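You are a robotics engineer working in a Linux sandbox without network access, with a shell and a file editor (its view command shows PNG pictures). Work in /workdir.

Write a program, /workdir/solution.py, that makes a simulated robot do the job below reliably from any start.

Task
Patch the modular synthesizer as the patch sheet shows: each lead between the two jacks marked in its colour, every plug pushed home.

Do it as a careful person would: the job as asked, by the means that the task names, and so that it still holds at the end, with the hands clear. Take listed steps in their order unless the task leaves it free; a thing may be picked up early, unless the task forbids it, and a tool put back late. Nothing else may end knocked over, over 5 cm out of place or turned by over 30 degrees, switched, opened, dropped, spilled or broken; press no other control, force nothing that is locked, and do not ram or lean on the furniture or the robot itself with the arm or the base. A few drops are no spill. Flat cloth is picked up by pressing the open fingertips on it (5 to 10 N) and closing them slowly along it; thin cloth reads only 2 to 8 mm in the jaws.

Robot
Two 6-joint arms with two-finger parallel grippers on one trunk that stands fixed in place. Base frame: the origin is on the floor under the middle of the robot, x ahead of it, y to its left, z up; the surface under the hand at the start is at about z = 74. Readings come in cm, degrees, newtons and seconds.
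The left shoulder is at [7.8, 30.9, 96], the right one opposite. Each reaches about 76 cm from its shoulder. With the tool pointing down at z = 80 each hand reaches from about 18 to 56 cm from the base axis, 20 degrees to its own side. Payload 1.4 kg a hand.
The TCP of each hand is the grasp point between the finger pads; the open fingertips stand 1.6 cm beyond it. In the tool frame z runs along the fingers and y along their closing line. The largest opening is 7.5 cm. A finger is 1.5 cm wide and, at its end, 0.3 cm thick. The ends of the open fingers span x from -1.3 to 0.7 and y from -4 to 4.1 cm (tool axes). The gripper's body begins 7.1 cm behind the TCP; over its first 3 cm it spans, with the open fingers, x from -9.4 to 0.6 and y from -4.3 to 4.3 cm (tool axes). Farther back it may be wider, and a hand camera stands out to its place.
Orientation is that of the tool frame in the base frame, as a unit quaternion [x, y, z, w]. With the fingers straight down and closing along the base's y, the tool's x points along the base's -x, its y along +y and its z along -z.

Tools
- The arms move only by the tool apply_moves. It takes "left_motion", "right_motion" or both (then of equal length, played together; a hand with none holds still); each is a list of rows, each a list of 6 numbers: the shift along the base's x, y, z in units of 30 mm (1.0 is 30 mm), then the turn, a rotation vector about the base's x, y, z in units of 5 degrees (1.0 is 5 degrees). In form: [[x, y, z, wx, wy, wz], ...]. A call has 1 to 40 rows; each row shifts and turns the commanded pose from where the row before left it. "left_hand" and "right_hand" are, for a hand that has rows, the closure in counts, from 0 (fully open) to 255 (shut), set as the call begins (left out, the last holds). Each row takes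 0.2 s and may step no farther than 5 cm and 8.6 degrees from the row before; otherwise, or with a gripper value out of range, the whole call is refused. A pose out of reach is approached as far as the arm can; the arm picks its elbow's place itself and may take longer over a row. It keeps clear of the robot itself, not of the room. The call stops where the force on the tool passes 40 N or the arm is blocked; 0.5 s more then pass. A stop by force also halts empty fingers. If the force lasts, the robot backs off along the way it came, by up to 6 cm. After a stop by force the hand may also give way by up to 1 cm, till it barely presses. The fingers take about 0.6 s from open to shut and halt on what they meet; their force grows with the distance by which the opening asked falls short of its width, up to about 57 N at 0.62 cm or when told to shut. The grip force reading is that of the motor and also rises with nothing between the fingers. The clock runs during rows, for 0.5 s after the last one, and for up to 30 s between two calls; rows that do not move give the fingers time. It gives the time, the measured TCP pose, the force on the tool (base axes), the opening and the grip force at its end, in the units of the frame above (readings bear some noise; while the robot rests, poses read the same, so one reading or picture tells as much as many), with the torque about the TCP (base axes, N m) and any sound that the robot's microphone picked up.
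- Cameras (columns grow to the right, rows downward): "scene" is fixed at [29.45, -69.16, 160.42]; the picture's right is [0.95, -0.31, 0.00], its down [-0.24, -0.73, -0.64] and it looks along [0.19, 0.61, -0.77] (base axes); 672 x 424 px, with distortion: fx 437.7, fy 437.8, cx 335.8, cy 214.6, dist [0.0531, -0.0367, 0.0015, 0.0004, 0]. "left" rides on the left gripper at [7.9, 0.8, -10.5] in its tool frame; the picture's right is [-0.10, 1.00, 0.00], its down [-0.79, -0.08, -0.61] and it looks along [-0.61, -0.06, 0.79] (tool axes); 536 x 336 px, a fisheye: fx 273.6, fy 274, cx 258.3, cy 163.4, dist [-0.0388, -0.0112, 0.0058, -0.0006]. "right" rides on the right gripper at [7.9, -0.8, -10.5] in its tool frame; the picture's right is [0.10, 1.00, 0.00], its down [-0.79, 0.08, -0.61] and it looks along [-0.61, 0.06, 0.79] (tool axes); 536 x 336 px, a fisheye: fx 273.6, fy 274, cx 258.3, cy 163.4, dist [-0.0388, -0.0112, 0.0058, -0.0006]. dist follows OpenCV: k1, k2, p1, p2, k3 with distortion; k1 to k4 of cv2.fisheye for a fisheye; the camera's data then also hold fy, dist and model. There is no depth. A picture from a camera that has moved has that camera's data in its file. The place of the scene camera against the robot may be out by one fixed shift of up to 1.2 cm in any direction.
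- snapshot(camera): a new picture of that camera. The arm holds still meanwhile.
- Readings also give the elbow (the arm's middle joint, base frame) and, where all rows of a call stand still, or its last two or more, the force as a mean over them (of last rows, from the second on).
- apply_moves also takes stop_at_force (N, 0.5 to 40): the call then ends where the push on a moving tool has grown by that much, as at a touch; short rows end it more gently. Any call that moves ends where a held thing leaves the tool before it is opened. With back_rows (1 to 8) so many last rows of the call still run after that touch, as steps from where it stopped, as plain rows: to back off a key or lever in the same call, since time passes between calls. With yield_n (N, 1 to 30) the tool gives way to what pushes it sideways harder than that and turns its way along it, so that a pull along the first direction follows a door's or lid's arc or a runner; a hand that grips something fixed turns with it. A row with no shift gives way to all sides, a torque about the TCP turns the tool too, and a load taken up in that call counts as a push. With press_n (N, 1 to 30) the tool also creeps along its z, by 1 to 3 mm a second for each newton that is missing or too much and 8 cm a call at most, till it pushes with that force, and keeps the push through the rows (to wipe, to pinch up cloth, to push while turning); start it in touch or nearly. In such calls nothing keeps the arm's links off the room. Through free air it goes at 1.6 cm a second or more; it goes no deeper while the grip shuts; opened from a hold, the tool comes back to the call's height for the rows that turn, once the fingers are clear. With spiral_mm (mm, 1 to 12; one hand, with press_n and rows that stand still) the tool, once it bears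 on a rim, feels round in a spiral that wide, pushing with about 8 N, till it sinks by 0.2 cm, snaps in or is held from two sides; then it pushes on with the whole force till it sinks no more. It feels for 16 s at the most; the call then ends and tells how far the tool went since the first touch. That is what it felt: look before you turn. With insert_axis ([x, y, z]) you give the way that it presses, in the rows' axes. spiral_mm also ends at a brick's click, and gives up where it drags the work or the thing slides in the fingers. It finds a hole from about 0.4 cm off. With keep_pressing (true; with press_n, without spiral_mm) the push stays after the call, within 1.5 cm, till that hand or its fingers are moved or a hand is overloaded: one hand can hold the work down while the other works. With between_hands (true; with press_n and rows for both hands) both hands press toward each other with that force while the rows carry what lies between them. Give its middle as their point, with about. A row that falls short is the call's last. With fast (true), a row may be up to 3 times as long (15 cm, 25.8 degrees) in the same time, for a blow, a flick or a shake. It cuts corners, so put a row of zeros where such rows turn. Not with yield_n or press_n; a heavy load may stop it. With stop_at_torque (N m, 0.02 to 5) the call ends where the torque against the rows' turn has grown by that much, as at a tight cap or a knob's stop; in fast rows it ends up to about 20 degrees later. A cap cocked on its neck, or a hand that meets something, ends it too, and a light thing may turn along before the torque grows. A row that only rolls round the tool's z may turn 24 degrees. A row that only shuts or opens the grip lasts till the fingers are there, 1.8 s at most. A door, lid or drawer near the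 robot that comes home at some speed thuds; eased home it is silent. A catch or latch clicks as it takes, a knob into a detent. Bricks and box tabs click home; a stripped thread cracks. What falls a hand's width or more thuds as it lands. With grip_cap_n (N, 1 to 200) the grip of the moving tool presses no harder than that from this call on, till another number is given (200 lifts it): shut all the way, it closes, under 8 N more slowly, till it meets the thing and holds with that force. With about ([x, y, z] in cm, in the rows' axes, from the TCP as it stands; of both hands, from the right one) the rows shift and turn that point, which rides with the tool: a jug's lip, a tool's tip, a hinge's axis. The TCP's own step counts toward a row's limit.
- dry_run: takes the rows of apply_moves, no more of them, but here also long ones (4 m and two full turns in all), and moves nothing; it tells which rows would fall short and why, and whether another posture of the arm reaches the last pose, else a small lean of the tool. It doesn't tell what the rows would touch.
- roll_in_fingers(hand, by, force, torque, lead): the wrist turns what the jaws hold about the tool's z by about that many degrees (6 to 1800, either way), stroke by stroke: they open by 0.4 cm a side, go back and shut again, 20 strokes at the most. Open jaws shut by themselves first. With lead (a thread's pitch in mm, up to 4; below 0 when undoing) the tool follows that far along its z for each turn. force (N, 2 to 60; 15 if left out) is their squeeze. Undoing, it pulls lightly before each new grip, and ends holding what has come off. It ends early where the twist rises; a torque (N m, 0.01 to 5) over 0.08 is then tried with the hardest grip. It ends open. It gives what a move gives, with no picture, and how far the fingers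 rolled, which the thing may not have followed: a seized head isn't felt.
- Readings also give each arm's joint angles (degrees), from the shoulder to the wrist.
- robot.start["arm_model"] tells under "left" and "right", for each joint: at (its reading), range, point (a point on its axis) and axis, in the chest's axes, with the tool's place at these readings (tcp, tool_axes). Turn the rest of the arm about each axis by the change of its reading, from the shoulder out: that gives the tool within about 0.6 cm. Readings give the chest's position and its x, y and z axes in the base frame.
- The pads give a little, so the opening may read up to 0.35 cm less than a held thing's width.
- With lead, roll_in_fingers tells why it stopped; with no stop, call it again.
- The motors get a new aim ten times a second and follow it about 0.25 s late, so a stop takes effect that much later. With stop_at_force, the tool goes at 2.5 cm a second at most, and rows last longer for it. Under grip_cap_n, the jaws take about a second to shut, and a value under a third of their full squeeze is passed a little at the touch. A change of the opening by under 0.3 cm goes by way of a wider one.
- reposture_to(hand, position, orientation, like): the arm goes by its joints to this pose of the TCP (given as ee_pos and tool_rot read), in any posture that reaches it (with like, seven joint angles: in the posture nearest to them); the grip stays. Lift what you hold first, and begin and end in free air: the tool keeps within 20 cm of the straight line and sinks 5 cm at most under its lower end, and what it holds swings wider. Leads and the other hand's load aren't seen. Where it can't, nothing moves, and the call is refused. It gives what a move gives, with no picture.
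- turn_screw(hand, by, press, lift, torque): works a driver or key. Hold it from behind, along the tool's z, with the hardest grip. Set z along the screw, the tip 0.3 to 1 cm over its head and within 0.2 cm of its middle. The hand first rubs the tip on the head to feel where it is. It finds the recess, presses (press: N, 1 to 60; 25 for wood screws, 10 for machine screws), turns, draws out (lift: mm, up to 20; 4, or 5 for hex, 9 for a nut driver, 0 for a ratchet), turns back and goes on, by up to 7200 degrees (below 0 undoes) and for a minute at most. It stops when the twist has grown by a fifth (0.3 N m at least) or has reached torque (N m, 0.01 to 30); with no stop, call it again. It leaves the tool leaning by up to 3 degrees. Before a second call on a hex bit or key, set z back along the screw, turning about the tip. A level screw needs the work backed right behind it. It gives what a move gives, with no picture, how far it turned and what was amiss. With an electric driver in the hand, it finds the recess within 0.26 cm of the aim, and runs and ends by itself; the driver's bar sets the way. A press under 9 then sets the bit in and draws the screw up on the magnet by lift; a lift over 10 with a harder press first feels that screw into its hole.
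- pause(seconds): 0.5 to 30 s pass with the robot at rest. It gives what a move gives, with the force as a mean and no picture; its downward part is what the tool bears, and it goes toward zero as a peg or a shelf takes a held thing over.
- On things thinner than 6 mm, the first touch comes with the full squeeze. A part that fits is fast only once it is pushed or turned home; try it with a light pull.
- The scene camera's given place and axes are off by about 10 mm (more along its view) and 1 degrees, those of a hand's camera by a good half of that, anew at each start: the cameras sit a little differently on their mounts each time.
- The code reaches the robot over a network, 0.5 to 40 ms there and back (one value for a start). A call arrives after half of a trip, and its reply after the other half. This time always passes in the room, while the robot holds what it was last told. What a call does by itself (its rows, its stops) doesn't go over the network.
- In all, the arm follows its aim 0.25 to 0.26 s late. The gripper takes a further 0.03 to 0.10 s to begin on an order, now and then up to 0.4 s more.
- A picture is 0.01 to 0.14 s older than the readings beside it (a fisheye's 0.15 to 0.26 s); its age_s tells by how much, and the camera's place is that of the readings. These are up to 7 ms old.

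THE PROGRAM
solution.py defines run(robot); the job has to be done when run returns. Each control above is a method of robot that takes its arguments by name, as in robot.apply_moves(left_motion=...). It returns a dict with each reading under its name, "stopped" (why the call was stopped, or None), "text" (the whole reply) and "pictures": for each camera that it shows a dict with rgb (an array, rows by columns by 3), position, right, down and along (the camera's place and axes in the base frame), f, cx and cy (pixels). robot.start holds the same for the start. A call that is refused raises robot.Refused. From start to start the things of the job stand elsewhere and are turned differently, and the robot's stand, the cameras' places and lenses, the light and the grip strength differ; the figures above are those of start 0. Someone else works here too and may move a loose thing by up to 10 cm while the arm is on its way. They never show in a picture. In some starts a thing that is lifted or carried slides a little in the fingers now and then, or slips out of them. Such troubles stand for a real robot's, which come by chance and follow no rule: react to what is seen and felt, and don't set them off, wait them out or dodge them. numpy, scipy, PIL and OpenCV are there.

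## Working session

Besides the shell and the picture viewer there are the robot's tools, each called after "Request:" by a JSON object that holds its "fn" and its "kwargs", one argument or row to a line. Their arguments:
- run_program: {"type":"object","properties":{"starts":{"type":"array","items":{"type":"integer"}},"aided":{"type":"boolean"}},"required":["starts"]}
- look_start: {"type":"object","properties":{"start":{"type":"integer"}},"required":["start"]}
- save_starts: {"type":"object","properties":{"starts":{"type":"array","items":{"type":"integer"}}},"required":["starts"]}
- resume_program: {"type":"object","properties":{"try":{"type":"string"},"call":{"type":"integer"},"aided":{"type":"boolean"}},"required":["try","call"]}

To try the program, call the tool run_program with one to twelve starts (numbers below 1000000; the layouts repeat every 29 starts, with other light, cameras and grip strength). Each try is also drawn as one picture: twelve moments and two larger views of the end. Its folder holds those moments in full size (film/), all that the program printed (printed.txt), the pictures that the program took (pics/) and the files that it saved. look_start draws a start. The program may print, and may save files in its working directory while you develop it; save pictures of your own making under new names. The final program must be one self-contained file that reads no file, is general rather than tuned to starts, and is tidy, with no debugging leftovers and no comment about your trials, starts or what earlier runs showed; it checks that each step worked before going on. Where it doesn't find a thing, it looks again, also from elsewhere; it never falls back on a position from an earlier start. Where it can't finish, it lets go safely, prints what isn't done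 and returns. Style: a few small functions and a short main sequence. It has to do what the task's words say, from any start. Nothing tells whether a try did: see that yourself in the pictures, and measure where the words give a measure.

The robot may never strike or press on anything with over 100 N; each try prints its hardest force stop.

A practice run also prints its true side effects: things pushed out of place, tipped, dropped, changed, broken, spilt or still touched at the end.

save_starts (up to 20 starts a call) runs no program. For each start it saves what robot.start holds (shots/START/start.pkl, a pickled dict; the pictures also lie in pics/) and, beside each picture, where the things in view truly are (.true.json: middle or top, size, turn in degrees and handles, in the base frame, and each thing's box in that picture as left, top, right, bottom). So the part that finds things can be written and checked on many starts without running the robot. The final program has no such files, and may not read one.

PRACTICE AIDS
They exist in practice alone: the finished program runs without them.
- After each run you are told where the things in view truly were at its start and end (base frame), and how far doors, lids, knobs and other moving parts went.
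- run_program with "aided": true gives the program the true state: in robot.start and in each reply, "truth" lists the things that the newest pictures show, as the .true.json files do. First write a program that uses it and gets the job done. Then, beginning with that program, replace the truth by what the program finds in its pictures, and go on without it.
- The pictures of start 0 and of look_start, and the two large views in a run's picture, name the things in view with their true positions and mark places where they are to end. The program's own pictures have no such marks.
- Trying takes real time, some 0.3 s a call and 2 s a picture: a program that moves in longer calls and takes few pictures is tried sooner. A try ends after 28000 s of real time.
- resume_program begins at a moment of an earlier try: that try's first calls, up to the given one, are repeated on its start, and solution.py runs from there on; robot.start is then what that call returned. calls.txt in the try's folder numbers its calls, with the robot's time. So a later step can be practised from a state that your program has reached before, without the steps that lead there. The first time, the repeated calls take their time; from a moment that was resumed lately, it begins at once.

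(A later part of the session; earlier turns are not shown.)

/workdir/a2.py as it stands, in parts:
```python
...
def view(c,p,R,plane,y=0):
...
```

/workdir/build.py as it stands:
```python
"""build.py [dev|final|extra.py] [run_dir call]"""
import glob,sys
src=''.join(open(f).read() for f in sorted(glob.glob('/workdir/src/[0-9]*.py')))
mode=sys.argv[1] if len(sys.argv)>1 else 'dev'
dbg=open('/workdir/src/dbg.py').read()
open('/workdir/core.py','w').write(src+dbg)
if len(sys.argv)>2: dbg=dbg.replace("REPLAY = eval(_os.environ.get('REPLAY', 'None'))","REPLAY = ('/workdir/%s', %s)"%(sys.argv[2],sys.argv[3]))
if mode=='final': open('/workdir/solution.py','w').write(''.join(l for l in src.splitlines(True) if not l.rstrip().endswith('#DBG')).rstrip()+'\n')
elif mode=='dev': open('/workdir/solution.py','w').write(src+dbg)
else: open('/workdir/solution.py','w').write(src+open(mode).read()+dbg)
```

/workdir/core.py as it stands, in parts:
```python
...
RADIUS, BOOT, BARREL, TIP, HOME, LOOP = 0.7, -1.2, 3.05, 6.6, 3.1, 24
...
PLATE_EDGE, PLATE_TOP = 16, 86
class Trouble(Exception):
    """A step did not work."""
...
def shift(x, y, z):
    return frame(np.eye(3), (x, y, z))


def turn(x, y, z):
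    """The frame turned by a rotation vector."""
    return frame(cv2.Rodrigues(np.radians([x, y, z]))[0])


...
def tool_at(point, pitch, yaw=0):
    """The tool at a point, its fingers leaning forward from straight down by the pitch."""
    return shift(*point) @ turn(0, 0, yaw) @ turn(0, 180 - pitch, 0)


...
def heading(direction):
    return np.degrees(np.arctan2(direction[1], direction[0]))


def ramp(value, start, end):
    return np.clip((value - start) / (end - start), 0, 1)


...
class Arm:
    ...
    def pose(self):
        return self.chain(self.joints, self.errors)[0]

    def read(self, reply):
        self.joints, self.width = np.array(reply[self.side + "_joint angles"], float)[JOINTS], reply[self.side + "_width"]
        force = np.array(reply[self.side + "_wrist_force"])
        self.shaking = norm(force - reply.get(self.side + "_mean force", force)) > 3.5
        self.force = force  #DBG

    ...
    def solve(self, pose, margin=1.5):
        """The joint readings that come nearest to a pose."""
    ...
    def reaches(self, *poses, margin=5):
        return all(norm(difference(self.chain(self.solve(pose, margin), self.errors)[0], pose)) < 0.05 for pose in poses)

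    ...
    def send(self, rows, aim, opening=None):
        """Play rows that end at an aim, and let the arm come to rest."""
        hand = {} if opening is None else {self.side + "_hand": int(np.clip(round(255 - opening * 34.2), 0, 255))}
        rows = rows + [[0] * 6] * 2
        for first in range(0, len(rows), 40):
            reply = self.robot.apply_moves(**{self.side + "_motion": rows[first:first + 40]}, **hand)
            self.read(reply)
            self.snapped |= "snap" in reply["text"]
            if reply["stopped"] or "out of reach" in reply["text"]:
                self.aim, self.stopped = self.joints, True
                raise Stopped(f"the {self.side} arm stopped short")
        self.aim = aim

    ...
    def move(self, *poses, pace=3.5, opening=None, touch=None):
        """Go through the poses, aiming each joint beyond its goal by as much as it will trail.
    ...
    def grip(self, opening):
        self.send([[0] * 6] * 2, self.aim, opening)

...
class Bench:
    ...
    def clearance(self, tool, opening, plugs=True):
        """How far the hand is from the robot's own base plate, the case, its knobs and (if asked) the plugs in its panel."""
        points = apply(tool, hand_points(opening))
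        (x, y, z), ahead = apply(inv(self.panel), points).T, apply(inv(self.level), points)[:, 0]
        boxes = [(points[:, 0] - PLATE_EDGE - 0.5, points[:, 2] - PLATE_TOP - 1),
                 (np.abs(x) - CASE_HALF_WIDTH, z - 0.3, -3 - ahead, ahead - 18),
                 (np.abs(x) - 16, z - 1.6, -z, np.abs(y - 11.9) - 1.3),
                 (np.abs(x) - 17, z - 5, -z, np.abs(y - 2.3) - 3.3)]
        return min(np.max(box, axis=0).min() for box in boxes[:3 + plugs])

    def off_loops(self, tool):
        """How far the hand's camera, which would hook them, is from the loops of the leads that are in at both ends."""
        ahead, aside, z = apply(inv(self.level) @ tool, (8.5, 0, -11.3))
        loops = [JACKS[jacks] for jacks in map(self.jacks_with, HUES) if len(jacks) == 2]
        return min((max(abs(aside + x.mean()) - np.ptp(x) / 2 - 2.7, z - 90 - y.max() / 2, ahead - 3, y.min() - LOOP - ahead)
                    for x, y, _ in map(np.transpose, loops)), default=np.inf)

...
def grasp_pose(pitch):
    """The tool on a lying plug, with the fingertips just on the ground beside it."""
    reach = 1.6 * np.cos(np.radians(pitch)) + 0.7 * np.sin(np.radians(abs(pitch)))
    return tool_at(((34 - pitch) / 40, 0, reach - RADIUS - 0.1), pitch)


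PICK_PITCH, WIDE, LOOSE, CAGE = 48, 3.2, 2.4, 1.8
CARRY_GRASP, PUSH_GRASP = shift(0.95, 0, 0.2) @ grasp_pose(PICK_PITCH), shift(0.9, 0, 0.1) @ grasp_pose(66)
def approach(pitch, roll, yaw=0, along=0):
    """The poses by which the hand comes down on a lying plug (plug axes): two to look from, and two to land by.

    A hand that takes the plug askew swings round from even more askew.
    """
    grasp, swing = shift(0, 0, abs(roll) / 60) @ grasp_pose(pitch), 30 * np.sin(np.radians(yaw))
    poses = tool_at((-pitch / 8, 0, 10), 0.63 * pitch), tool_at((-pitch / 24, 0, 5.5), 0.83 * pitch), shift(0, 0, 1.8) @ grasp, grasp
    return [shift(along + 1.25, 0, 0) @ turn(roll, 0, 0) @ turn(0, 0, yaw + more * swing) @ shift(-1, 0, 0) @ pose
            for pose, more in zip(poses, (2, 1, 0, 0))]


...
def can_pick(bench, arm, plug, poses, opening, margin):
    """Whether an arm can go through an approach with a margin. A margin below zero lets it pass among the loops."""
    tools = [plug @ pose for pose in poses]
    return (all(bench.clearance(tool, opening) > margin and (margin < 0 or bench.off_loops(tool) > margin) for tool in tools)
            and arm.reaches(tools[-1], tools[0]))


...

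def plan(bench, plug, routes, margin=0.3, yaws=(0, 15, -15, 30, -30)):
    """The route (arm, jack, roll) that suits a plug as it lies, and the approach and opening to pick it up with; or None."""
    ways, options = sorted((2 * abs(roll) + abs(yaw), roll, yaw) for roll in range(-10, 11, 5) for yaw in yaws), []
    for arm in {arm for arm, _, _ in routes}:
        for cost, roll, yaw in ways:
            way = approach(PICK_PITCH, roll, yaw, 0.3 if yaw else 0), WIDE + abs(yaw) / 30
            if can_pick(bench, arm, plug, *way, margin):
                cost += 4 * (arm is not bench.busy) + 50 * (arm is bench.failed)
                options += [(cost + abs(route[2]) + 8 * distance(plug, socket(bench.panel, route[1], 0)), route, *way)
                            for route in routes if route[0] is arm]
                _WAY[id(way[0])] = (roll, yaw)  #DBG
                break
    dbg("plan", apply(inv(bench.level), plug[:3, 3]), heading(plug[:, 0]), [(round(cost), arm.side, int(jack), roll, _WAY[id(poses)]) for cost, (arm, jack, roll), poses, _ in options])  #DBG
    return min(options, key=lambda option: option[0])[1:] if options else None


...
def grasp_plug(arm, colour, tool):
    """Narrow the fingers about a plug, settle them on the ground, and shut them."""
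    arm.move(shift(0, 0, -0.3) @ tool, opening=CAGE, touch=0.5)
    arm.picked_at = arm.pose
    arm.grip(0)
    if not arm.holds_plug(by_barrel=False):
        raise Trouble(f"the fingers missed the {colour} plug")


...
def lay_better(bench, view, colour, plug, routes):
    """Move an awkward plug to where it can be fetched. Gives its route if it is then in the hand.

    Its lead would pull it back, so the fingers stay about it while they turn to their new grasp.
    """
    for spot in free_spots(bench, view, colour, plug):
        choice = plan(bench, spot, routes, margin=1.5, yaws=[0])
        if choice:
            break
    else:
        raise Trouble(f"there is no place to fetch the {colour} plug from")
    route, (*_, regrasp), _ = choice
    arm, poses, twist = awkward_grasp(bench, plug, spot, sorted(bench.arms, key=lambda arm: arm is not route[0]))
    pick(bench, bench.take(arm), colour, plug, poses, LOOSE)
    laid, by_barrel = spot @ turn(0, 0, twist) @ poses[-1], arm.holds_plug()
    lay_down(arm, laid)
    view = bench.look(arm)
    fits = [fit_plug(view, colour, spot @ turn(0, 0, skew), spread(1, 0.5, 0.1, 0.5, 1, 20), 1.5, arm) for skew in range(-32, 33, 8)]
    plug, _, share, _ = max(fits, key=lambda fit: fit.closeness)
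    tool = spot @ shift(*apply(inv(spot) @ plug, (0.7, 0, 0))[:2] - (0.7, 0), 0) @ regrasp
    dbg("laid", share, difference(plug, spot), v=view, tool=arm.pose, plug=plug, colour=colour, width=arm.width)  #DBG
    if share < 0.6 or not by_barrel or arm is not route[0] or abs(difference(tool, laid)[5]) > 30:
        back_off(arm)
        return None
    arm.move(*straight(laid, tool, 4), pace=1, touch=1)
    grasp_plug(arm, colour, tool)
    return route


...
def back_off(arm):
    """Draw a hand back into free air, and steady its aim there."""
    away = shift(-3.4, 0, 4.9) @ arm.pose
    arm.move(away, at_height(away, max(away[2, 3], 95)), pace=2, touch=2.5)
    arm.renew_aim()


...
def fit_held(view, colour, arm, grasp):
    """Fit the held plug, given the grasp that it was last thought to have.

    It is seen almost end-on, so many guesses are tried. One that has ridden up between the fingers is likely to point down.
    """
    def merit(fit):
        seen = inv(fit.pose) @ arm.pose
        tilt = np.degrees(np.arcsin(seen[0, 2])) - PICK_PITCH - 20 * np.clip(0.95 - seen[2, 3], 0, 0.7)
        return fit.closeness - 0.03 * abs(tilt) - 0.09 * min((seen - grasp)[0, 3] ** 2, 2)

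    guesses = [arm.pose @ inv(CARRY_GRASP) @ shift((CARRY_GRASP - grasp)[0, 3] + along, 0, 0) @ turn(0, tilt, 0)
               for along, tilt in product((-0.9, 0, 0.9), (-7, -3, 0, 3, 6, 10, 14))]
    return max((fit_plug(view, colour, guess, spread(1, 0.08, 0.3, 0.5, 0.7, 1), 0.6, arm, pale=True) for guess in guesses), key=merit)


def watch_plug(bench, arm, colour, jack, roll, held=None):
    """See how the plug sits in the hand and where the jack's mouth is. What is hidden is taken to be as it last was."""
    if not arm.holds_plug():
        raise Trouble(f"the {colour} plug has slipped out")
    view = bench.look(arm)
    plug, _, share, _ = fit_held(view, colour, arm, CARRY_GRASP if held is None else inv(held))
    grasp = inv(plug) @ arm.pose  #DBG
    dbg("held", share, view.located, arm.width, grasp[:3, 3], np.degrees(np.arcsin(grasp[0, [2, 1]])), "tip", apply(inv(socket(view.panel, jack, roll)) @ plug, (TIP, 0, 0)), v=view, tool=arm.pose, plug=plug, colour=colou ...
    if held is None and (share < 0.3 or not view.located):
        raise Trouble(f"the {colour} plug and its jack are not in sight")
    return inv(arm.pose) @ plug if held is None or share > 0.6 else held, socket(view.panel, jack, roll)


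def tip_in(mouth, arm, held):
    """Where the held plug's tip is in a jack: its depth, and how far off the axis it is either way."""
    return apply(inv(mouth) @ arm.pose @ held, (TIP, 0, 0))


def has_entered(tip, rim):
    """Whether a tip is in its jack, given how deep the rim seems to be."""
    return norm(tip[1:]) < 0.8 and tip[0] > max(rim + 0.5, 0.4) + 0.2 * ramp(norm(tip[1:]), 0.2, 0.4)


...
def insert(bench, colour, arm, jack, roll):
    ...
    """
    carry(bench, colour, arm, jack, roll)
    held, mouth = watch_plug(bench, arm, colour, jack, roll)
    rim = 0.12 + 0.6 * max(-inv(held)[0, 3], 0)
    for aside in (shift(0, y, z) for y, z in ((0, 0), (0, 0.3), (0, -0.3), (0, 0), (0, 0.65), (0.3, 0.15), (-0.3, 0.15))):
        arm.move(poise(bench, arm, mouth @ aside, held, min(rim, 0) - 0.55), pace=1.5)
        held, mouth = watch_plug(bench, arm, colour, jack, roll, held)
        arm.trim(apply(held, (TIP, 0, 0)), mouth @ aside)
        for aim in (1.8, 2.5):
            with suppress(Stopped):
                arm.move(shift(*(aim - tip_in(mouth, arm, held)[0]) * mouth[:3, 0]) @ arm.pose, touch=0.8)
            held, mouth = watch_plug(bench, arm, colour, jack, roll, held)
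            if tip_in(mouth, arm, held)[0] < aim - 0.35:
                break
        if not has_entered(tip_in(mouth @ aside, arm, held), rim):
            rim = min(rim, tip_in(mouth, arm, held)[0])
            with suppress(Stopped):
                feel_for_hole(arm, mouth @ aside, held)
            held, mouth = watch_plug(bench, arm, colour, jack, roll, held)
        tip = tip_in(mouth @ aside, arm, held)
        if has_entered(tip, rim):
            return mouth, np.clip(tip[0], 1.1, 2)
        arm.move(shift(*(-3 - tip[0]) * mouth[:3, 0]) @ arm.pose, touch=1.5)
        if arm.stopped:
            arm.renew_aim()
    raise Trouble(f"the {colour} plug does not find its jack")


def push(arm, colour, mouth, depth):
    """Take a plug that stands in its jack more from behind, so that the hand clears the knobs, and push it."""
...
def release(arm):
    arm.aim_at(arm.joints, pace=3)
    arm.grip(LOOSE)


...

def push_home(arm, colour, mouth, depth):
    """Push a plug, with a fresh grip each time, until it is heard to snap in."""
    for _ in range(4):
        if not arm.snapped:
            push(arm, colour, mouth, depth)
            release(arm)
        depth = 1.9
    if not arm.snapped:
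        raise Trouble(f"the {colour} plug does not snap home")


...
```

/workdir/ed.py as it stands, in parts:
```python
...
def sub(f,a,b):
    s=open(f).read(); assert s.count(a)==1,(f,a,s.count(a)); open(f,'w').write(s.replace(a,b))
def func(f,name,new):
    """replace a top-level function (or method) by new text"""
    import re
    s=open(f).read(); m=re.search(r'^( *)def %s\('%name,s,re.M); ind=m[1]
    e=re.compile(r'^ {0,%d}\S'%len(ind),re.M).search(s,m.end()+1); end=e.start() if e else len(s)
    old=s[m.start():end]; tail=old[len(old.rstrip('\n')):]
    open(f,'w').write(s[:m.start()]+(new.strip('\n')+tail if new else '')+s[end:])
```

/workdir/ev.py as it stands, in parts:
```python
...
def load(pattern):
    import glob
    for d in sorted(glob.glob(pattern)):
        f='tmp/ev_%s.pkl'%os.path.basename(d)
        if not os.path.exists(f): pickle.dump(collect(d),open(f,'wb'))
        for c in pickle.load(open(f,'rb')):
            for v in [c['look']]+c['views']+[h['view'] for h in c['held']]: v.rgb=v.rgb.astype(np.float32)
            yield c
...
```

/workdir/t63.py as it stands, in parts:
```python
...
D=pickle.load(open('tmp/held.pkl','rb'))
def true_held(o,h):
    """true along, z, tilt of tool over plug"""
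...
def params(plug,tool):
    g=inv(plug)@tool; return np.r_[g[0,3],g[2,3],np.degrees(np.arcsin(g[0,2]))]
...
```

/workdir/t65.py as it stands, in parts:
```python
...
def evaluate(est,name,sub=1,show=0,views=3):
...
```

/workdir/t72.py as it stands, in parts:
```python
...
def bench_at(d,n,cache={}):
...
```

```bash
cd /workdir && cat t65.py | head -40; cat > /tmp/e1.py <<'E'
from ed import *
sub(A,'''self.snapped |= "snap" in reply["text"]''','''self.snapped = (self.snapped or "snap" in reply["text"]) and "heard: pop" not in reply["text"]''')
sub(F,"tool_at((-pitch / 24, 0, 5.5), 0.83 * pitch)","tool_at((0, 0, 5.5), 0.83 * pitch)")
sub(F,"and arm.reaches(tools[-1], tools[0]))","and arm.reaches(*tools[:2], tools[-1]))")
sub(F,"yaws=(0, 15, -15, 30, -30)):","yaws=np.arange(-30, 31, 7.5)):")
sub(F,"approach(PICK_PITCH, roll, yaw, 0.3 if yaw else 0)","approach(PICK_PITCH, roll, yaw, min(abs(yaw) / 50, 0.3))")
sub(F,'''                cost += 4 * (arm is not bench.busy) + 50 * (arm is bench.failed)
''','''                stretch = max(70 - arm.solve(plug @ way[0][-1])[2], 0)
                cost += 2 * stretch + 4 * (arm is not bench.busy) + 50 * (arm is bench.failed)
''')
sub(F,"_WAY[id(way[0])] = (roll, yaw)","_WAY[id(way[0])] = (roll, round(yaw))")
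sub(F,'''    arm.move(shift(0, 0, -0.3) @ tool, opening=CAGE, touch=0.5)
''','''    for below in (0.3, 0.9, 1.4):
        arm.move(shift(0, 0, -below) @ tool, opening=CAGE, touch=0.5)
        if (arm.pose - tool)[2, 3] < 0.25:
            break
''')
sub(F,'''        back_off(arm)
        return None
''','''        arm.grip(WIDE)
        back_off(arm)
        return None
''')
sub(B,"points[:, 0] - PLATE_EDGE - 0.5","points[:, 0] - PLATE_EDGE - 1")
sub(J,"0.03 * abs(tilt)","0.03 * min(abs(tilt), 7)")
sub(J,"(-7, -3, 0, 3, 6, 10, 14)","(-26, -21, -16, -11, -7, -3, 0, 3, 6, 10, 14)")
sub(J,'''        for aim in (1.8, 2.5):
            with suppress(Stopped):
                arm.move(shift(*(aim - tip_in(mouth, arm, held)[0]) * mouth[:3, 0]) @ arm.pose, touch=0.8)
            held, mouth = watch_plug(bench, arm, colour, jack, roll, held)
            if tip_in(mouth, arm, held)[0] < aim - 0.35:
                break
        if not has_entered(tip_in(mouth @ aside, arm, held), rim):
''','''        with suppress(Stopped):
            arm.move(shift(*(1.8 - tip_in(mouth, arm, held)[0]) * mouth[:3, 0]) @ arm.pose, touch=0.8)
        held, mouth = watch_plug(bench, arm, colour, jack, roll, held)
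        if not arm.snapped and not has_entered(tip_in(mouth @ aside, arm, held), rim):
''')
sub(J,'''        if has_entered(tip, rim):
            return mouth, np.clip(tip[0], 1.1, 2)
''','''        if arm.snapped or has_entered(tip, rim):
            return mouth, HOME if arm.snapped else np.clip(tip[0], 1.1, 2)
''')
func(J,'push_home','''def push_home(arm, colour, mouth, depth):
    """Push a plug, with a fresh grip each time, until it is heard to snap in."""
    for depth in (depth, 1.9, 1.9, 1.9):
        push(arm, colour, mouth, depth)
        release(arm)
        if arm.snapped:
            return
    raise Trouble(f"the {colour} plug does not snap home")
''')
E
python3 /tmp/e1.py 2>&1 | tail -3; cat ed.py
```

```text
"""in-hand estimators against truth"""
from t63 import *
import core,sys,time
core.dbg=lambda *a,**k:None
class A_: pass
def grasp_of(along,z,pitch): return inv(tool_at((along,0,z),pitch))   # plug in tool
def prior_of(o):
    p=params(o['picks'][-1]['e']['plug'],o['grip']); pl=o['picks'][-1]['e']['plug']
    if abs(p[2]-48)>15: return np.array([.3,.9,48.5]),True
    q=params(lying(pl),o['grip'])
    return np.array([q[0]+.1,q[1]-.05,48.5+max(-np.degrees(np.arcsin(pl[2,0]))-3.5,0)*1.3]),False
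def old(view,colour,arm,prior,state):
    s,p=fit_held(view,colour,arm)
    if state is not None and s<=.6: return s,arm.pose@state,state
    return s,p,inv(arm.pose)@p
def evaluate(est,name,sub=1,show=0,views=3):
    R=[];t0=time.time()
    for o in D[::sub]:
        if o['held'][0]['t'] is None: continue
        state=None; prior,_=prior_of(o)
        for k,h in enumerate(o['held'][:views]):
            e=h['e']; arm=A_(); arm.pose=e['tool']; arm.width=e['width']; v=View(h['pic'],e['v']['pose'])
            s,p,state=est(v,o['colour'],arm,prior,state); q=true_held(o,h)
            if q is None: continue
            tp=apply(inv(q)@p,(TIP,0,0))-(TIP,0,0)
            R.append((o['d'][5:],o['colour'],h['n'],k,s,*tp,*params(p,arm.pose),*params(q,arm.pose),*prior))
    A=np.array([r[3:] for r in R]); 
    ok=np.array([not(r[0]=='030_start41' and r[2]>560) for r in R])
    for lab,k in (('level',ok&(A[:,10]<51)),('tilted',ok&(A[:,10]>=51)),('41',~ok)):
        x,z=A[k,2],A[k,4]
        if k.any(): print('%-8s %-6s n=%3d share %.2f depth err %.2f+-%.2f >.45:%3d <-.6:%3d | z err %.2f+-%.2f >.3:%3d >.5:%3d'%(name,lab,k.sum(),A[k,1].mean(),x.mean(),x.std(),(x>.45).sum(),(x<-.6).sum(),z.mean(),z.std(),(abs(z)>.3).sum(),(abs(z)>.5).sum()),'%.0fs'%(time.time()-t0))
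    for r,a in zip(R,A):
        if show and (a[2]>.45 or a[2]<-.7 or abs(a[4])>.5): print('%-13s %-7s %4d'%r[:3],'s%.2f'%a[1],'tip',a[2:5].round(1),'est',a[5:8].round(1),'true',a[8:11].round(1),'prior',a[11:].round(1))
    return R
if __name__=='__main__': pickle.dump(evaluate(old,'old',show=1),open('tmp/old.pkl','wb'))
G,V,P,A,B,F,J=['/workdir/src/'+n for n in ('1_geometry.py','2_vision.py','3_plugs.py','4_arm.py','5_bench.py','6_fetch.py','7_job.py')]
def sub(f,a,b):
    s=open(f).read(); assert s.count(a)==1,(f,a,s.count(a)); open(f,'w').write(s.replace(a,b))
def func(f,name,new):
    """replace a top-level function (or method) by new text"""
    import re
    s=open(f).read(); m=re.search(r'^( *)def %s\('%name,s,re.M); ind=m[1]
    e=re.compile(r'^ {0,%d}\S'%len(ind),re.M).search(s,m.end()+1); end=e.start() if e else len(s)
    old=s[m.start():end]; tail=old[len(old.rstrip('\n')):]
    open(f,'w').write(s[:m.start()]+(new.strip('\n')+tail if new else '')+s[end:])
```

```bash
cd /workdir && PYTHONPATH=. python3 /tmp/e1.py && python3 build.py dev && cat > t76.py <<'E'
from t65 import *
import t65
from multiprocessing import Pool
def new(view,colour,arm,prior,state):
    p,_,s,_=fit_held(view,colour,arm,CARRY_GRASP if state is None else inv(state))
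    if state is not None and s<=.6: return s,arm.pose@state,state
    return s,p,inv(arm.pose)@p
def tl(o):
    q=true_held(o,o['held'][0]); return 0 if q is None else abs(params(q,o['held'][0]['e']['tool'])[2]-48.3)
ALL=pickle.load(open('tmp/held_old.pkl','rb'))+pickle.load(open('tmp/held32.pkl','rb'))
ALL=[o for i,o in enumerate(ALL) if tl(o)>1.8 or i%8==0]
def half(k):
    t65.D[:]=ALL[k::2]; return evaluate(new,'new',show=1,views=2)
R=sum(Pool(2).map(half,(0,1)),[]); pickle.dump(R,open('tmp/new.pkl','wb'))
for r in sorted(R,key=lambda r:r[4])[:14]+[r for r in R if r[13]<44]: print(r[:4],np.array(r[4:14]).round(2))
E
timeout 550 python3 t76.py
```

```text
Traceback (most recent call last):
  File "/tmp/e1.py", line 2, in <module>
    sub(A,'''self.snapped |= "snap" in reply["text"]''','''self.snapped = (self.snapped or "snap" in reply["text"]) and "heard: pop" not in reply["text"]''')
    ~~~^^^^^^^^^^^^^^^^^^^^^^^^^^^^^^^^^^^^^^^^^^^^^^^^^^^^^^^^^^^^^^^^^^^^^^^^^^^^^^^^^^^^^^^^^^^^^^^^^^^^^^^^^^^^^^^^^^^^^^^^^^^^^^^^^^^^^^^^^^^^^^^^^^^^^^
  File "/workdir/ed.py", line 3, in sub
    s=open(f).read(); assert s.count(a)==1,(f,a,s.count(a)); open(f,'w').write(s.replace(a,b))
                             ^^^^^^^^^^^^^
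AssertionError: ('/workdir/src/4_arm.py', 'self.snapped |= "snap" in reply["text"]', 0)
python3.13: can't open file '/workdir/t76.py': [Errno 2] No such file or directory
```

```bash
cd /workdir && diff src_032 src | grep -c '^>' ; diff src_032 src | grep '^>' | cut -c1-150; python3 build.py dev && cat > t76.py <<'E'
from t65 import *
import t65
from multiprocessing import Pool
def new(view,colour,arm,prior,state):
    p,_,s,_=fit_held(view,colour,arm,CARRY_GRASP if state is None else inv(state))
    if state is not None and s<=.6: return s,arm.pose@state,state
    return s,p,inv(arm.pose)@p
def tl(o):
    q=true_held(o,o['held'][0]); return 0 if q is None else abs(params(q,o['held'][0]['e']['tool'])[2]-48.3)
ALL=pickle.load(open('tmp/held_old.pkl','rb'))+pickle.load(open('tmp/held32.pkl','rb'))
ALL=[o for i,o in enumerate(ALL) if tl(o)>1.8 or i%8==0]
def half(k):
    t65.D[:]=ALL[k::2]; return evaluate(new,'new',show=1,views=2)
R=sum(Pool(2).map(half,(0,1)),[]); pickle.dump(R,open('tmp/new.pkl','wb'))
for r in sorted(R,key=lambda r:r[4])[:14]+[r for r in R if r[13]<44]: print(r[:4],np.array(r[4:14]).round(2))
E
timeout 550 python3 t76.py
```

```text
28
>             self.snapped = (self.snapped or "snap" in reply["text"]) and "heard: pop" not in reply["text"]
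>         boxes = [(points[:, 0] - PLATE_EDGE - 1, points[:, 2] - PLATE_TOP - 1),
>     poses = tool_at((-pitch / 8, 0, 10), 0.63 * pitch), tool_at((0, 0, 5.5), 0.83 * pitch), shift(0, 0, 1.8) @ grasp, grasp
>             and arm.reaches(*tools[:2], tools[-1]))
> def plan(bench, plug, routes, margin=0.3, yaws=np.arange(-30, 31, 7.5)):
>             way = approach(PICK_PITCH, roll, yaw, min(abs(yaw) / 50, 0.3)), WIDE + abs(yaw) / 30
>                 stretch = max(70 - arm.solve(plug @ way[0][-1])[2], 0)
>                 cost += 2 * stretch + 4 * (arm is not bench.busy) + 50 * (arm is bench.failed)
>                 _WAY[id(way[0])] = (roll, round(yaw))  #DBG
>     for below in (0.3, 0.9, 1.4):
>         arm.move(shift(0, 0, -below) @ tool, opening=CAGE, touch=0.5)
>         if (arm.pose - tool)[2, 3] < 0.25:
>             break
>         arm.grip(WIDE)
>         return fit.closeness - 0.03 * min(abs(tilt), 7) - 0.09 * min((seen - grasp)[0, 3] ** 2, 2)
>                for along, tilt in product((-0.9, 0, 0.9), (-26, -21, -16, -11, -7, -3, 0, 3, 6, 10, 14))]
>         with suppress(Stopped):
>             arm.move(shift(*(1.8 - tip_in(mouth, arm, held)[0]) * mouth[:3, 0]) @ arm.pose, touch=0.8)
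>         held, mouth = watch_plug(bench, arm, colour, jack, roll, held)
>         if not arm.snapped and not has_entered(tip_in(mouth @ aside, arm, held), rim):
>         if arm.snapped or has_entered(tip, rim):
>             return mouth, HOME if arm.snapped else np.clip(tip[0], 1.1, 2)
>     for depth in (depth, 1.9, 1.9, 1.9):
>         push(arm, colour, mouth, depth)
>         release(arm)
>         if arm.snapped:
>             return
>     raise Trouble(f"the {colour} plug does not snap home")
('030_start41', 'purple', 577, 1) [ 0.32  0.09  0.04  0.13 -0.26  0.99 45.22 -0.21  0.87 47.23]
('030_start41', 'purple', 1457, 1) [ 0.48  0.31  0.43  1.19  0.34  0.37 40.83  0.72  0.36 51.55]
('030_start41', 'purple', 575, 0) [ 0.5   0.   -0.14  0.16 -0.26  0.99 45.22 -0.28  1.   46.44]
('030_start23', 'green', 390, 0) [ 0.6  -0.26  0.09 -0.5  -0.15  0.29 57.99 -0.37  0.22 54.33]
('030_start41', 'purple', 1093, 1) [ 0.61 -0.35 -0.   -0.73  0.56  0.45 58.01  0.31  0.46 50.96]
('032_start24', 'green', 392, 0) [ 0.62 -0.27  0.04  0.12  1.18  0.61 54.91  0.9   0.65 55.69]
('030_start41', 'purple', 1232, 1) [ 0.63  1.45 -0.27  1.38 -1.2   0.31 47.75  0.41 -0.14 61.16]
('032_start230', 'yellow', 61, 0) [ 0.63 -0.13  0.02  0.34 -0.65  1.17 48.38 -0.84  0.97 52.6 ]
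('030_start41', 'purple', 1342, 0) [ 0.64  0.26 -0.22  2.07 -0.33  0.3  40.79  0.33 -0.22 62.42]
('030_start41', 'purple', 1230, 0) [ 0.64  0.25 -0.3   1.98 -0.24  0.29 40.62  0.37 -0.22 61.69]
('032_start24', 'green', 394, 1) [ 0.64 -0.09  0.1   0.08  1.1   0.61 54.89  1.    0.6  55.9 ]
('032_start41', 'purple', 113, 0) [ 0.64  0.07  0.09 -0.1   0.67  0.72 51.77  0.74  0.62 51.84]
('032_start202', 'green', 385, 1) [ 0.64 -0.2  -0.03  0.15  0.49  0.58 53.82  0.27  0.62 54.84]
('032_start202', 'green', 383, 0) [ 0.64 -0.26 -0.01  0.07  0.48  0.57 53.9   0.21  0.6  54.26]
('032_start210', 'purple', 92, 0) [ 0.89  0.1   1.12  0.12  0.81  1.3  22.41  0.94  1.44 22.07]
('032_start210', 'purple', 94, 1) [ 0.95  0.1   1.03  0.05  0.77  1.31 22.73  0.9   1.42 21.94]
('032_start94', 'purple', 96, 0) [ 0.95 -0.02  0.19  0.03  1.25  1.06 31.58  1.24  1.14 31.03]
('032_start94', 'purple', 98, 1) [ 0.9  -0.03  0.21 -0.02  1.27  1.03 31.73  1.26  1.04 31.26]
```

```bash
cd /workdir && cat > t77.py <<'E'
import pickle,numpy as np
np.set_printoptions(suppress=True,linewidth=200,precision=2)
R=pickle.load(open('tmp/new.pkl','rb')); A=np.array([r[3:] for r in R]); ok=np.array([not(r[0]=='030_start41' and r[2]>560) for r in R])
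for lab,k in (('level',ok&(A[:,10]<51)),('tilted',ok&(A[:,10]>=51))):
    x,z=A[k,2],A[k,4]; print('%-6s n=%3d share %.2f depth err %.2f+-%.2f >.45:%3d <-.6:%3d | z err %.2f+-%.2f >.3:%3d >.5:%3d'%(lab,k.sum(),A[k,1].mean(),x.mean(),x.std(),(x>.45).sum(),(x<-.6).sum(),z.mean(),z.std(),(abs(z)>.3).sum(),(abs(z)>.5).sum()))
for r,a,o in zip(R,A,ok):
    if o and (a[2]>.35 or a[2]<-.5 or abs(a[4])>.45): print('%-13s %-7s %4d'%r[:3],'s%.2f'%a[1],'tip',a[2:5].round(1),'est',a[5:8].round(1),'true',a[8:11].round(1))
E
python3 t77.py
```

```text
level  n=105 share 0.90 depth err -0.18+-0.11 >.45:  0 <-.6:  0 | z err -0.07+-0.12 >.3:  2 >.5:  1
tilted n= 45 share 0.77 depth err -0.18+-0.08 >.45:  0 <-.6:  0 | z err -0.01+-0.22 >.3:  7 >.5:  1
030_start23   green    390 s0.60 tip [-0.3  0.1 -0.5] est [-0.1  0.3 58. ] true [-0.4  0.2 54.3]
029_start8    yellow    26 s0.84 tip [-0.4 -0.2 -0.9] est [ 0.5  1.  54.1] true [ 0.3  1.  45.1]
032_start94   blue     238 s0.86 tip [-0.2  0.4 -0.8] est [-0.2  1.4 58. ] true [-0.2  1.4 51.3]
029_start9    red      213 s0.83 tip [-0.5 -0.  -0.2] est [ 1.   0.9 50.5] true [ 0.5  0.9 48.7]
```

```bash
cd /workdir && python3 - <<'E'
from ed import *
sub(J,"0.03 * min(abs(tilt), 7)","0.03 * abs(max(tilt, -7))")
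sub(J,"if held is None and (share < 0.3 or not view.located):","if held is None and (share < 0.5 or not view.located):")
E
python3 build.py dev && timeout 400 python3 t76.py >/dev/null; python3 t77.py
```

```text
level  n=105 share 0.90 depth err -0.18+-0.11 >.45:  0 <-.6:  0 | z err -0.07+-0.12 >.3:  2 >.5:  1
tilted n= 45 share 0.77 depth err -0.18+-0.08 >.45:  0 <-.6:  0 | z err 0.01+-0.18 >.3:  6 >.5:  0
030_start23   green    390 s0.60 tip [-0.3  0.1 -0.5] est [-0.1  0.3 58. ] true [-0.4  0.2 54.3]
029_start8    yellow    26 s0.84 tip [-0.4 -0.2 -0.9] est [ 0.5  1.  54.1] true [ 0.3  1.  45.1]
029_start9    red      213 s0.83 tip [-0.5 -0.  -0.2] est [ 1.   0.9 50.5] true [ 0.5  0.9 48.7]
```

```bash
cd /workdir; timeout 560 python3 t51.py 'runs/032_start*' 2>&1 | cut -c1-420
```

```text
032_start104 x49 y15: y(6,25,h31)L(0, -8); b(-3,-26,h-38)L(0, 8); g(3,27,h57)L(0, -15);
032_start202 x39 y25: y(2,26,h30)L(0, -8); b(2,-24,h-35)L(0, 22); g(1,29,h56)L(0, -15);
multiprocessing.pool.RemoteTraceback: 
"""
Traceback (most recent call last):
  File "/workdir/t51.py", line 14, in one
    if w[1]=='lookout' and w[2]!='all': colour=w[2]; fresh=True; view=view_of(rec,[x for x in log if x[0]=='lookout' and x[1]==n][-1][2]['v'])
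                                                                      ~~~~~~~^^^^^^^^^^^^^^^^^^^^^^^^^^^^^^^^^^^^^^^^^^^^^^^^^^^^^^^^^^^^^^^^^
  File "/workdir/core.py", line 1328, in view_of
    return View(_full(rec[v['call']][2])['pictures'][v['cam']], v['pose'])
                          ~^^^^^^^^
TypeError: 'NoneType' object is not subscriptable
"""

The above exception was the direct cause of the following exception:

Traceback (most recent call last):
  File "/workdir/t51.py", line 33, in <module>
    for o in Pool(2).imap(one,sorted(sum((glob.glob(p) for p in sys.argv[1:]),[]))): print(o,flush=True)
             ~~~~~~~~~~~~^^^^^^^^^^^^^^^^^^^^^^^^^^^^^^^^^^^^^^^^^^^^^^^^^^^^^^^^^^
TypeError: 'NoneType' object is not subscriptable
```

```bash
cd /workdir && sed -i "s/if w\[1\]=='lookout' and w\[2\]!='all':/if w[1]=='lookout' and w[2]!='all' and w[-1]!='0':/" t51.py && timeout 570 python3 t51.py 'runs/032_start*' 'runs/030_start*' 'runs/029_start*' 2>&1 | cut -c1-520
```

```text
029_start11 x42 y4: g(-3,30,h67)L(0, -15);
029_start12 x47 y21: p(-6,-43,h-180)RELAY r m0.3 a0 y180 r0 p20 t35 to(-10,-42,h93) 4s;
029_start14 x41 y5: y(3,23,h-2)L(0, -8); y(2,25,h32)L(0, -8); g(-4,27,h65)L(0, -30);
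029_start16 x41 y19: y(2,23,h23)L(0, -22); y(2,23,h23)L(0, -22); b(3,-23,h-32)L(0, 30); g(2,29,h52)L(0, -15);
029_start18 x36 y14: y(4,24,h22)L(0, -15); b(3,-24,h-29)L(0, 22); g(-2,27,h61)L(0, -22);
029_start20 x47 y18: b(0,-27,h-40)L(0, 8); g(1,29,h59)L(0, -15);
029_start22 x37 y25: y(9,27,h25)L(0, -8); b(3,-23,h-30)L(0, 30); g(1,29,h59)L(0, -15);
029_start25 x49 y9: b(-2,-26,h-38)RELAY r m0.3 a0 y0 r0 p20 t0 to(-5,-27,h-16) 1s; g(2,29,h65)L(0, -15);
029_start8 x39 y20: y(2,23,h1)L(0, -15); g(-5,27,h66)RELAY l m0.3 a0 y0 r0 p0 t0 to(-2,27,h-3) 0s;
029_start89 x30 y14: y(9,28,h27)L(0, -8); b(7,-25,h-34)L(0, 15); g(-1,28,h64)RELAY l m0.3 a0 y0 r0 p0 t0 to(4,29,h30) 0s;
029_start9 x44 y14: b(5,-28,h-42)L(0, 8); g(-3,28,h62)L(0, -22); g(-3,28,h63)L(0, -22); g(-3,28,h62)L(0, -22); g(-3,28,h63)L(0, -22); g(-3,28,h63)L(0, -22); g(-3,28,h63)L(0, -22); g(-3,28,h63)L(0, -22); g(-3,28,h63)L(0, -22);
029_start93 x33 y26: y(4,23,h2)L(0, -8); b(2,-23,h-34)L(0, 30); g(-4,28,h64)RELAY l m0.3 a0 y0 r0 p0 t0 to(2,28,h-2) 0s;
030_start104 x49 y15: b(-1,-24,h-30)L(0, 15); g(-2,28,h70)L(0, -22);
030_start15 x39 y4: y(4,23,h-2)L(0, -8); b(3,-24,h-32)R(0, 22); g(-3,28,h60)L(0, -22);
030_start19 x39 y3: y(1,25,h28)L(0, -8); b(2,-24,h-27)R(0, 15); g(-3,27,h59)L(0, -22);
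030_start21 x41 y13: y(2,23,h-3)L(0, -8); g(-4,27,h61)L(-5, -30);
030_start23 x39 y26: y(4,23,h-1)L(0, -8); y(5,24,h19)L(0, -15); b(6,-25,h-32)L(0, 8); g(-7,29,h71)L(0, -30);
030_start24 x37 y16: y(6,23,h-1)L(-5, -8); y(7,23,h16)L(0, -22); p(0,-16,h-145)NOGRASP; p(0,-16,h-144)NOGRASP; p(-0,-16,h-144)NOGRASP; g(-1,29,h59)L(0, -15);
030_start26 x47 y11: b(3,-24,h-32)L(5, 8); b(-2,-23,h-45)L(0, 15); g(-6,26,h68)RELAY l m0.3 a0 y0 r0 p-15 t0 to(-10,24,h34) 0s;
030_start27 x45 y25: p(1,-42,h-0)L(0, -8); g(-3,31,h68)L(0, -15);
030_start28 x39 y25: b(2,-24,h-34)L(0, 15); g(-3,27,h61)L(0, -30);
030_start38 x44 y14: y(1,25,h32)L(0, -8); b(5,-28,h-38)L(0, 8); g(-6,29,h75)L(0, -30);
030_start41 x47 y21: p(-1,0,h42)NOGRASP; p(-1,-0,h43)NOGRASP; p(-0,0,h42)NOGRASP; p(1,-9,h-175)NOGRASP; p(-0,-20,h-3)RELAY r m-0.2 a4 y0 r30 p20 t0 to(-9,-23,h5) 1s; p(-0,-19,h-5)RELAY r m-0.2 a4 y0 r30 p20 t0 to(-9,-23,h0) 1s; p(1,-9,h-177)NOGRASP; g(-4,27,h72)L(0, -30);
030_start94 x48 y20: g(-7,31,h74)L(0, -22);
032_start104 x49 y15: y(6,25,h31)L(0, -8); b(-3,-26,h-38)L(0, 8); g(3,27,h57)L(0, -15);
032_start202 x39 y25: y(2,26,h30)L(0, -8); b(2,-24,h-35)L(0, 22); g(1,29,h56)L(0, -15);
032_start205 x31 y14: b(7,-25,h-37)L(0, 22); g(-0,30,h59)L(0, -15); g(-0,29,h59)L(0, -15); g(-0,29,h59)L(0, -15); g(-5,22,h-179)RELAY l m0.3 a0 y180 r20 p-15 t-35 to(4,28,h-5) 3s; g(-6,22,h-179)RELAY l m0.3 a0 y180 r20 p-15 t-35 to(4,28,h-5) 2s; g(-6,22,h-179)RELAY l m0.3 a0 y180 r20 p-15 t-35 to(4,28,h-5) 2s; g(-0,29,h59)L(0, -15);
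032_start210 x48 y20: p(-5,-1,h59)RELAY l m-0.2 a0 y180 r-20 p-15 t-35 to(-0,-33,h59) 0s; p(-5,-1,h65)RELAY l m-0.2 a0 y0 r-30 p20 t-35 to(-0,-33,h65) 0s; p(-5,-1,h65)RELAY l m-0.2 a0 y0 r-30 p20 t-35 to(-11,-24,h65) 0s; p(-4,2,h-111)RELAY l m0.3 a0 y180 r30 p20 t-70 to(-11,-24,h-57) 0s;
032_start213 x47 y-8: y(5,23,h-2)L(0, -8); b(4,-26,h-31)R(0, 8); g(-3,27,h64)L(0, -30);
032_start223 x47 y18: b(0,-27,h-42)L(0, 8); g(2,28,h57)L(0, -15);
032_start228 x49 y9: b(-3,-27,h-40)RELAY r m0.3 a0 y0 r0 p20 t0 to(-5,-27,h-17) 1s; b(-5,-26,h-40)L(0, 8); b(-8,-26,h-73)RELAY r m0.3 a0 y0 r0 p0 t0 to(-15,-23,h-33) 0s; b(-14,-24,h-88)RELAY r m0.3 a0 y0 r0 p0 t0 to(-15,-23,h7) 1s; b(-19,-24,h-96)L(0, 30); g(-7,29,h86)RELAY l m0.3 a0 y0 r0 p0 t0 to(-5,28,h7) 0s; g(-5,24,h72)RELAY l m0.3 a0 y0 r0 p-15 t0 to(-5,28,h40) 0s;
032_start229 x47 y11: b(4,-27,h-44)RELAY r m0.3 a0 y0 r0 p0 t0 to(-2,-24,h-23) 1s; g(-8,25,h75)RELAY l m0.3 a0 y0 r0 p-15 t0 to(-10,23,h37) 0s;
032_start230 x45 y25: y(2,21,h14)L(-10, -30); g(-11,26,h75)L(0, -30);
032_start24 x37 y16: y(6,23,h-1)L(-5, -8); b(7,-27,h-39)L(0, 8); g(-1,29,h60)L(0, -15);
032_start41 x47 y21: g(-3,27,h71)L(0, -30);
032_start94 x48 y20: b(-1,-20,h6)RELAY r m-0.2 a0 y0 r30 p20 t0 to(-11,-24,h6) 0s; b(-6,-18,h-58)RELAY r m0.3 a0 y0 r10 p-15 t0 to(-11,-24,h-31) 0s; b(-9,-23,h-81)RELAY l m0.3 a0 y0 r20 p0 t-35 to(-11,-24,h-3) 0s; b(-10,-27,h-89)L(0, 30); g(-6,30,h72)L(0, -22);
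```

```bash
cd /workdir && python3 - <<'E'
from ed import *
sub(B,"points[:, 0] - PLATE_EDGE - 1","points[:, 0] - PLATE_EDGE - 0.5")
E
python3 build.py dev; cat > t78.py <<'E'
from t72 import *
core.dbg=lambda *a,**k:None
def approach2(pitch, roll, yaw, along, k):
    grasp, swing = shift(0, 0, abs(roll) / 60) @ grasp_pose(pitch), k * 30 * np.sin(np.radians(yaw))
    poses = tool_at((-pitch / 8, 0, 10), 0.63 * pitch), tool_at((0, 0, 5.5), 0.83 * pitch), shift(0, 0, 1.8) @ grasp, grasp
    return [shift(along + 1.25, 0, 0) @ turn(roll, 0, 0) @ turn(0, 0, yaw + more * swing) @ shift(-1, 0, 0) @ pose for pose, more in zip(poses, (2, 1, 0, 0))]
for a_ in sys.argv[1:]:
    d,n=a_.split(':'); L=open('runs/'+d+'/dbg.txt').read(); n=[int(m[1]) for m in re.finditer(r'\[(\d+)\] lookout (\w+)',L) if m[2]==n and '[%s] plan'%m[1] in L][1]
    b,plug=bench_at('runs/'+d,n); print(a_,n,plug[:3,3],heading(plug[:,0])); arm=b.left; out=[]
    for k in (1,.5,0):
      for yaw in np.arange(-30,31,7.5):
        for roll in (0,5,-5,10,-10):
            T=[plug@p for p in approach2(PICK_PITCH,roll,yaw,min(abs(yaw)/50,.3),k)]
            c=np.array([b.clearance(t,WIDE+abs(yaw)/30) for t in T]); lo=np.array([b.off_loops(t) for t in T])
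            if min(c.min(),lo.min())<-.2: continue
            el=np.array([arm.solve(t,0)[2] for t in T])
            out.append((min(c.min(),lo.min(),(el.min()-29)/5+.3),k,yaw,roll,c,lo,el))
    for o in sorted(out,key=lambda o:-o[0])[:5]: print('   %.2f'%o[0],*o[1:])
E
python3 t78.py 029_start25:blue 032_start228:blue 032_start229:blue 029_start89:green 029_start93:green 029_start8:green 030_start26:green 032_start228:green 032_start229:green
```

```text
029_start25:blue 172 [ 49.7 -17.4  75.6] -37.7
   0.25 1 0.0 -5 [2.4 2.  0.8 0.7] [1.  0.5 0.3 0.4] [42.4 28.8 58.  57.8]
   0.25 0.5 0.0 -5 [2.4 2.  0.8 0.7] [1.  0.5 0.3 0.4] [42.4 28.8 58.  57.8]
   0.25 0 0.0 -5 [2.4 2.  0.8 0.7] [1.  0.5 0.3 0.4] [42.4 28.8 58.  57.8]
   -0.08 1 0.0 -10 [1.7 1.2 0.2 0.4] [ 0.8 -0.1  0.   0.3] [46.3 33.9 59.7 59.4]
   -0.08 0.5 0.0 -10 [1.7 1.2 0.2 0.4] [ 0.8 -0.1  0.   0.3] [46.3 33.9 59.7 59.4]
032_start228:blue 169 [ 49.2 -17.7  75.6] -40.25
   0.46 0 7.5 -10 [2.7 2.2 1.3 1.2] [1.3 1.3 1.5 1.7] [42.8 29.8 57.8 57.6]
   0.14 1 0.0 -5 [2.8 2.4 1.1 1. ] [1.  0.3 0.1 0.2] [44.2 32.3 59.5 59.5]
   0.14 0.5 0.0 -5 [2.8 2.4 1.1 1. ] [1.  0.3 0.1 0.2] [44.2 32.3 59.5 59.5]
   0.14 0 0.0 -5 [2.8 2.4 1.1 1. ] [1.  0.3 0.1 0.2] [44.2 32.3 59.5 59.5]
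   0.09 0.5 7.5 -10 [3.1 2.3 1.3 1.2] [1.5 1.7 1.5 1.7] [39.9 27.9 57.8 57.6]
032_start229:blue 155 [ 50.7 -16.6  75.6] -44.37
   -0.70 1 0.0 0 [ 2.   0.7  0.6 -0.1] [1.1 2.4 1.9 1.9] [36.1 24.  55.3 55.3]
   -0.70 1 0.0 5 [2.7 1.2 1.3 0.1] [1.  2.9 2.2 2.1] [34.8 24.  54.9 55. ]
   -0.70 1 0.0 10 [3.4 1.5 1.6 0.3] [0.8 3.5 2.4 2.2] [32.4 24.  54.3 54.5]
   -0.70 1 7.5 0 [3.3 2.5 1.3 1. ] [3.2 4.8 3.6 3.6] [24.  24.  53.1 53.2]
   -0.70 1 7.5 5 [3.9 3.  1.9 1.3] [4.2 5.4 3.8 3.7] [24.  24.  52.6 52.7]
029_start89:green 426 [31.4 42.4 75.6] 64.12
   0.03 1 -30.0 10 [4.9 0.3 0.3 0. ] [6.7 4.3 0.9 1. ] [143.9 151.6 162.5 163.7]
   0.03 0.5 -30.0 10 [4.2 0.8 0.3 0. ] [1.7 2.6 0.9 1. ] [146.4 151.8 162.5 163.7]
   0.03 0 -30.0 10 [3.4 1.7 0.3 0. ] [0.3 1.  0.9 1. ] [145.6 151.2 162.5 163.7]
029_start93:green 431 [29.8 53.4 75.6] 63.52
029_start8:green 427 [35.7 47.4 75.6] 65.65000000000002
   0.14 1 -30.0 -5 [0.5 2.4 3.8 3.2] [7.1 4.  0.2 0.1] [138.1 145.1 155.6 155.4]
   0.14 0.5 -30.0 -5 [0.7 3.  3.8 3.2] [4.5 2.3 0.2 0.1] [143.7 146.2 155.6 155.4]
   0.14 0 -30.0 -5 [1.1 3.9 3.8 3.2] [1.8 0.8 0.2 0.1] [145.9 146.6 155.6 155.4]
   0.09 1 -30.0 0 [2.2 3.1 3.6 3.1] [6.7 3.8 0.1 0.1] [135.4 142.3 153.4 153.5]
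   0.09 0.5 -30.0 0 [2.2 3.7 3.6 3.1] [3.3 2.1 0.1 0.1] [140.5 143.2 153.4 153.5]
030_start26:green 361 [41.2 36.5 75.6] 68.42
032_start228:green 426 [38.8 36.8 75.6] 85.62
   0.21 1 -30.0 -10 [0.6 6.5 5.  5. ] [8.6 3.8 0.3 0.2] [159.2 155.4 154.3 153.5]
   0.21 0.5 -30.0 -10 [1.5 6.6 5.  5. ] [6.3 2.3 0.3 0.2] [154.9 152.9 154.3 153.5]
   0.21 0 -30.0 -10 [5.2 6.4 5.  5. ] [3.  0.9 0.3 0.2] [147.7 149.8 154.3 153.5]
   0.19 1 -30.0 -5 [1.5 6.7 4.8 4.8] [7.5 3.7 0.2 0.2] [152.1 149.7 149.5 149.3]
   0.19 0.5 -30.0 -5 [3.2 6.4 4.8 4.8] [5.2 2.2 0.2 0.2] [147.8 147.1 149.5 149.3]
032_start229:green 364 [39.4 36.2 75.6] 74.82
```

```bash
cd /workdir && python3 - <<'E'
from ed import *
func(F,'approach','''def approach(pitch, roll, yaw=0, along=0, back=0):
    """The poses by which the hand comes down on a lying plug (plug axes): two to look from, and two to land by.

    A hand that takes the plug askew swings round from even more askew.
    """
    grasp, swing = shift(0, 0, abs(roll) / 60) @ grasp_pose(pitch), 30 * np.sin(np.radians(yaw))
    poses = tool_at((-pitch / 8, 0, 10), 0.63 * pitch), tool_at((-back, 0, 5.5), 0.83 * pitch), shift(0, 0, 1.8) @ grasp, grasp
    return [shift(along + 1.25, 0, 0) @ turn(roll, 0, 0) @ turn(0, 0, yaw + more * swing) @ shift(-1, 0, 0) @ pose
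            for pose, more in zip(poses, (2, 1, 0, 0))]
''')
sub(F,"and arm.reaches(*tools[:2], tools[-1]))","and arm.reaches(tools[-1]) and arm.reaches(*tools[:2], margin=2))")
sub(F,'''        for cost, roll, yaw in ways:
            way = approach(PICK_PITCH, roll, yaw, min(abs(yaw) / 50, 0.3))''','''        back = 2 * ramp(norm(plug[:2, 3] - arm.points[0, :2]), 30, 40)
        for cost, roll, yaw in ways:
            way = approach(PICK_PITCH, roll, yaw, min(abs(yaw) / 50, 0.3), back)''')
E
python3 build.py dev; timeout 570 python3 t51.py 'runs/032_start*' 'runs/030_start*' 'runs/029_start*' 2>&1 | grep -o "^[0-9_a-z]* x[0-9]* y[-0-9]*\| [a-z]([^;]*RELAY[^;]*;" | tr '\n' ' ' | sed 's/ 0\([23][0-9]_start\)/\n0\1/g' | grep RELAY | cut -c1-300
```

```text
029_start12 x47 y21  p(-6,-43,h-180)RELAY r m0.3 a0 y180 r0 p20 t35 to(-10,-42,h93) 4s;
029_start8 x39 y20  g(-5,27,h66)RELAY l m0.3 a0 y0 r0 p0 t0 to(-6,27,h-3) 0s;
029_start89 x30 y14  g(-1,28,h64)RELAY l m0.3 a0 y0 r0 p0 t0 to(4,29,h30) 0s;
029_start93 x33 y26  b(2,-23,h-34)RELAY l m0.3 a0 y0 r0 p0 t0 to(6,-24,h-2) 0s;  g(-4,28,h64)RELAY l m0.3 a0 y0 r0 p0 t0 to(2,28,h-2) 0s;
030_start23 x39 y26  g(-7,29,h71)RELAY l m0.3 a0 y0 r0 p0 t0 to(-5,28,h-5) 0s;
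030_start26 x47 y11  g(-6,26,h68)RELAY l m0.3 a0 y0 r0 p-15 t0 to(-10,24,h34) 0s;
030_start41 x47 y21  p(-0,-20,h-3)RELAY r m-0.2 a4 y0 r30 p20 t0 to(-9,-23,h5) 1s;  p(-0,-19,h-5)RELAY r m-0.2 a4 y0 r30 p20 t0 to(-9,-23,h0) 1s;
032_start205 x31 y14  g(-5,22,h-179)RELAY l m0.3 a0 y180 r20 p-15 t-35 to(4,28,h-5) 2s;  g(-6,22,h-179)RELAY l m0.3 a0 y180 r20 p-15 t-35 to(4,28,h-5) 2s;  g(-6,22,h-179)RELAY l m0.3 a0 y180 r20 p-15 t-35 to(4,28,h-5) 2s;
032_start210 x48 y20  p(-5,-1,h59)RELAY l m-0.2 a0 y180 r-20 p-15 t-35 to(-0,-33,h59) 0s;  p(-5,-1,h65)RELAY l m-0.2 a0 y0 r-30 p20 t-35 to(-0,-33,h65) 0s;  p(-5,-1,h65)RELAY l m-0.2 a0 y0 r-30 p20 t-35 to(-11,-24,h65) 0s;  p(-4,2,h-111)RELAY l m0.3 a0 y180 r30 p20 t-70 to(-11,-24,h-57) 0s;
032_start228 x49 y9  b(-8,-26,h-73)RELAY r m0.3 a0 y0 r0 p0 t0 to(-15,-23,h-33) 0s;  b(-14,-24,h-88)RELAY r m0.3 a0 y0 r0 p0 t0 to(-15,-23,h7) 1s;  g(-7,29,h86)RELAY l m0.3 a0 y0 r0 p0 t0 to(-5,28,h7) 0s;  g(-5,24,h72)RELAY l m0.3 a0 y0 r0 p-15 t0 to(-5,28,h40) 0s;
032_start229 x47 y11  b(4,-27,h-44)RELAY r m0.3 a0 y0 r0 p0 t0 to(2,-29,h-1) 1s;  g(-8,25,h75)RELAY l m0.3 a0 y0 r0 p-15 t0 to(-10,23,h37) 0s;
032_start94 x48 y20  b(-1,-20,h6)RELAY r m-0.2 a0 y0 r30 p20 t0 to(-11,-24,h6) 0s;  b(-6,-18,h-58)RELAY r m0.3 a0 y0 r10 p-15 t0 to(-11,-24,h-31) 0s;  b(-9,-23,h-81)RELAY l m0.3 a0 y0 r20 p0 t-35 to(-11,-24,h-3) 0s; 
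```

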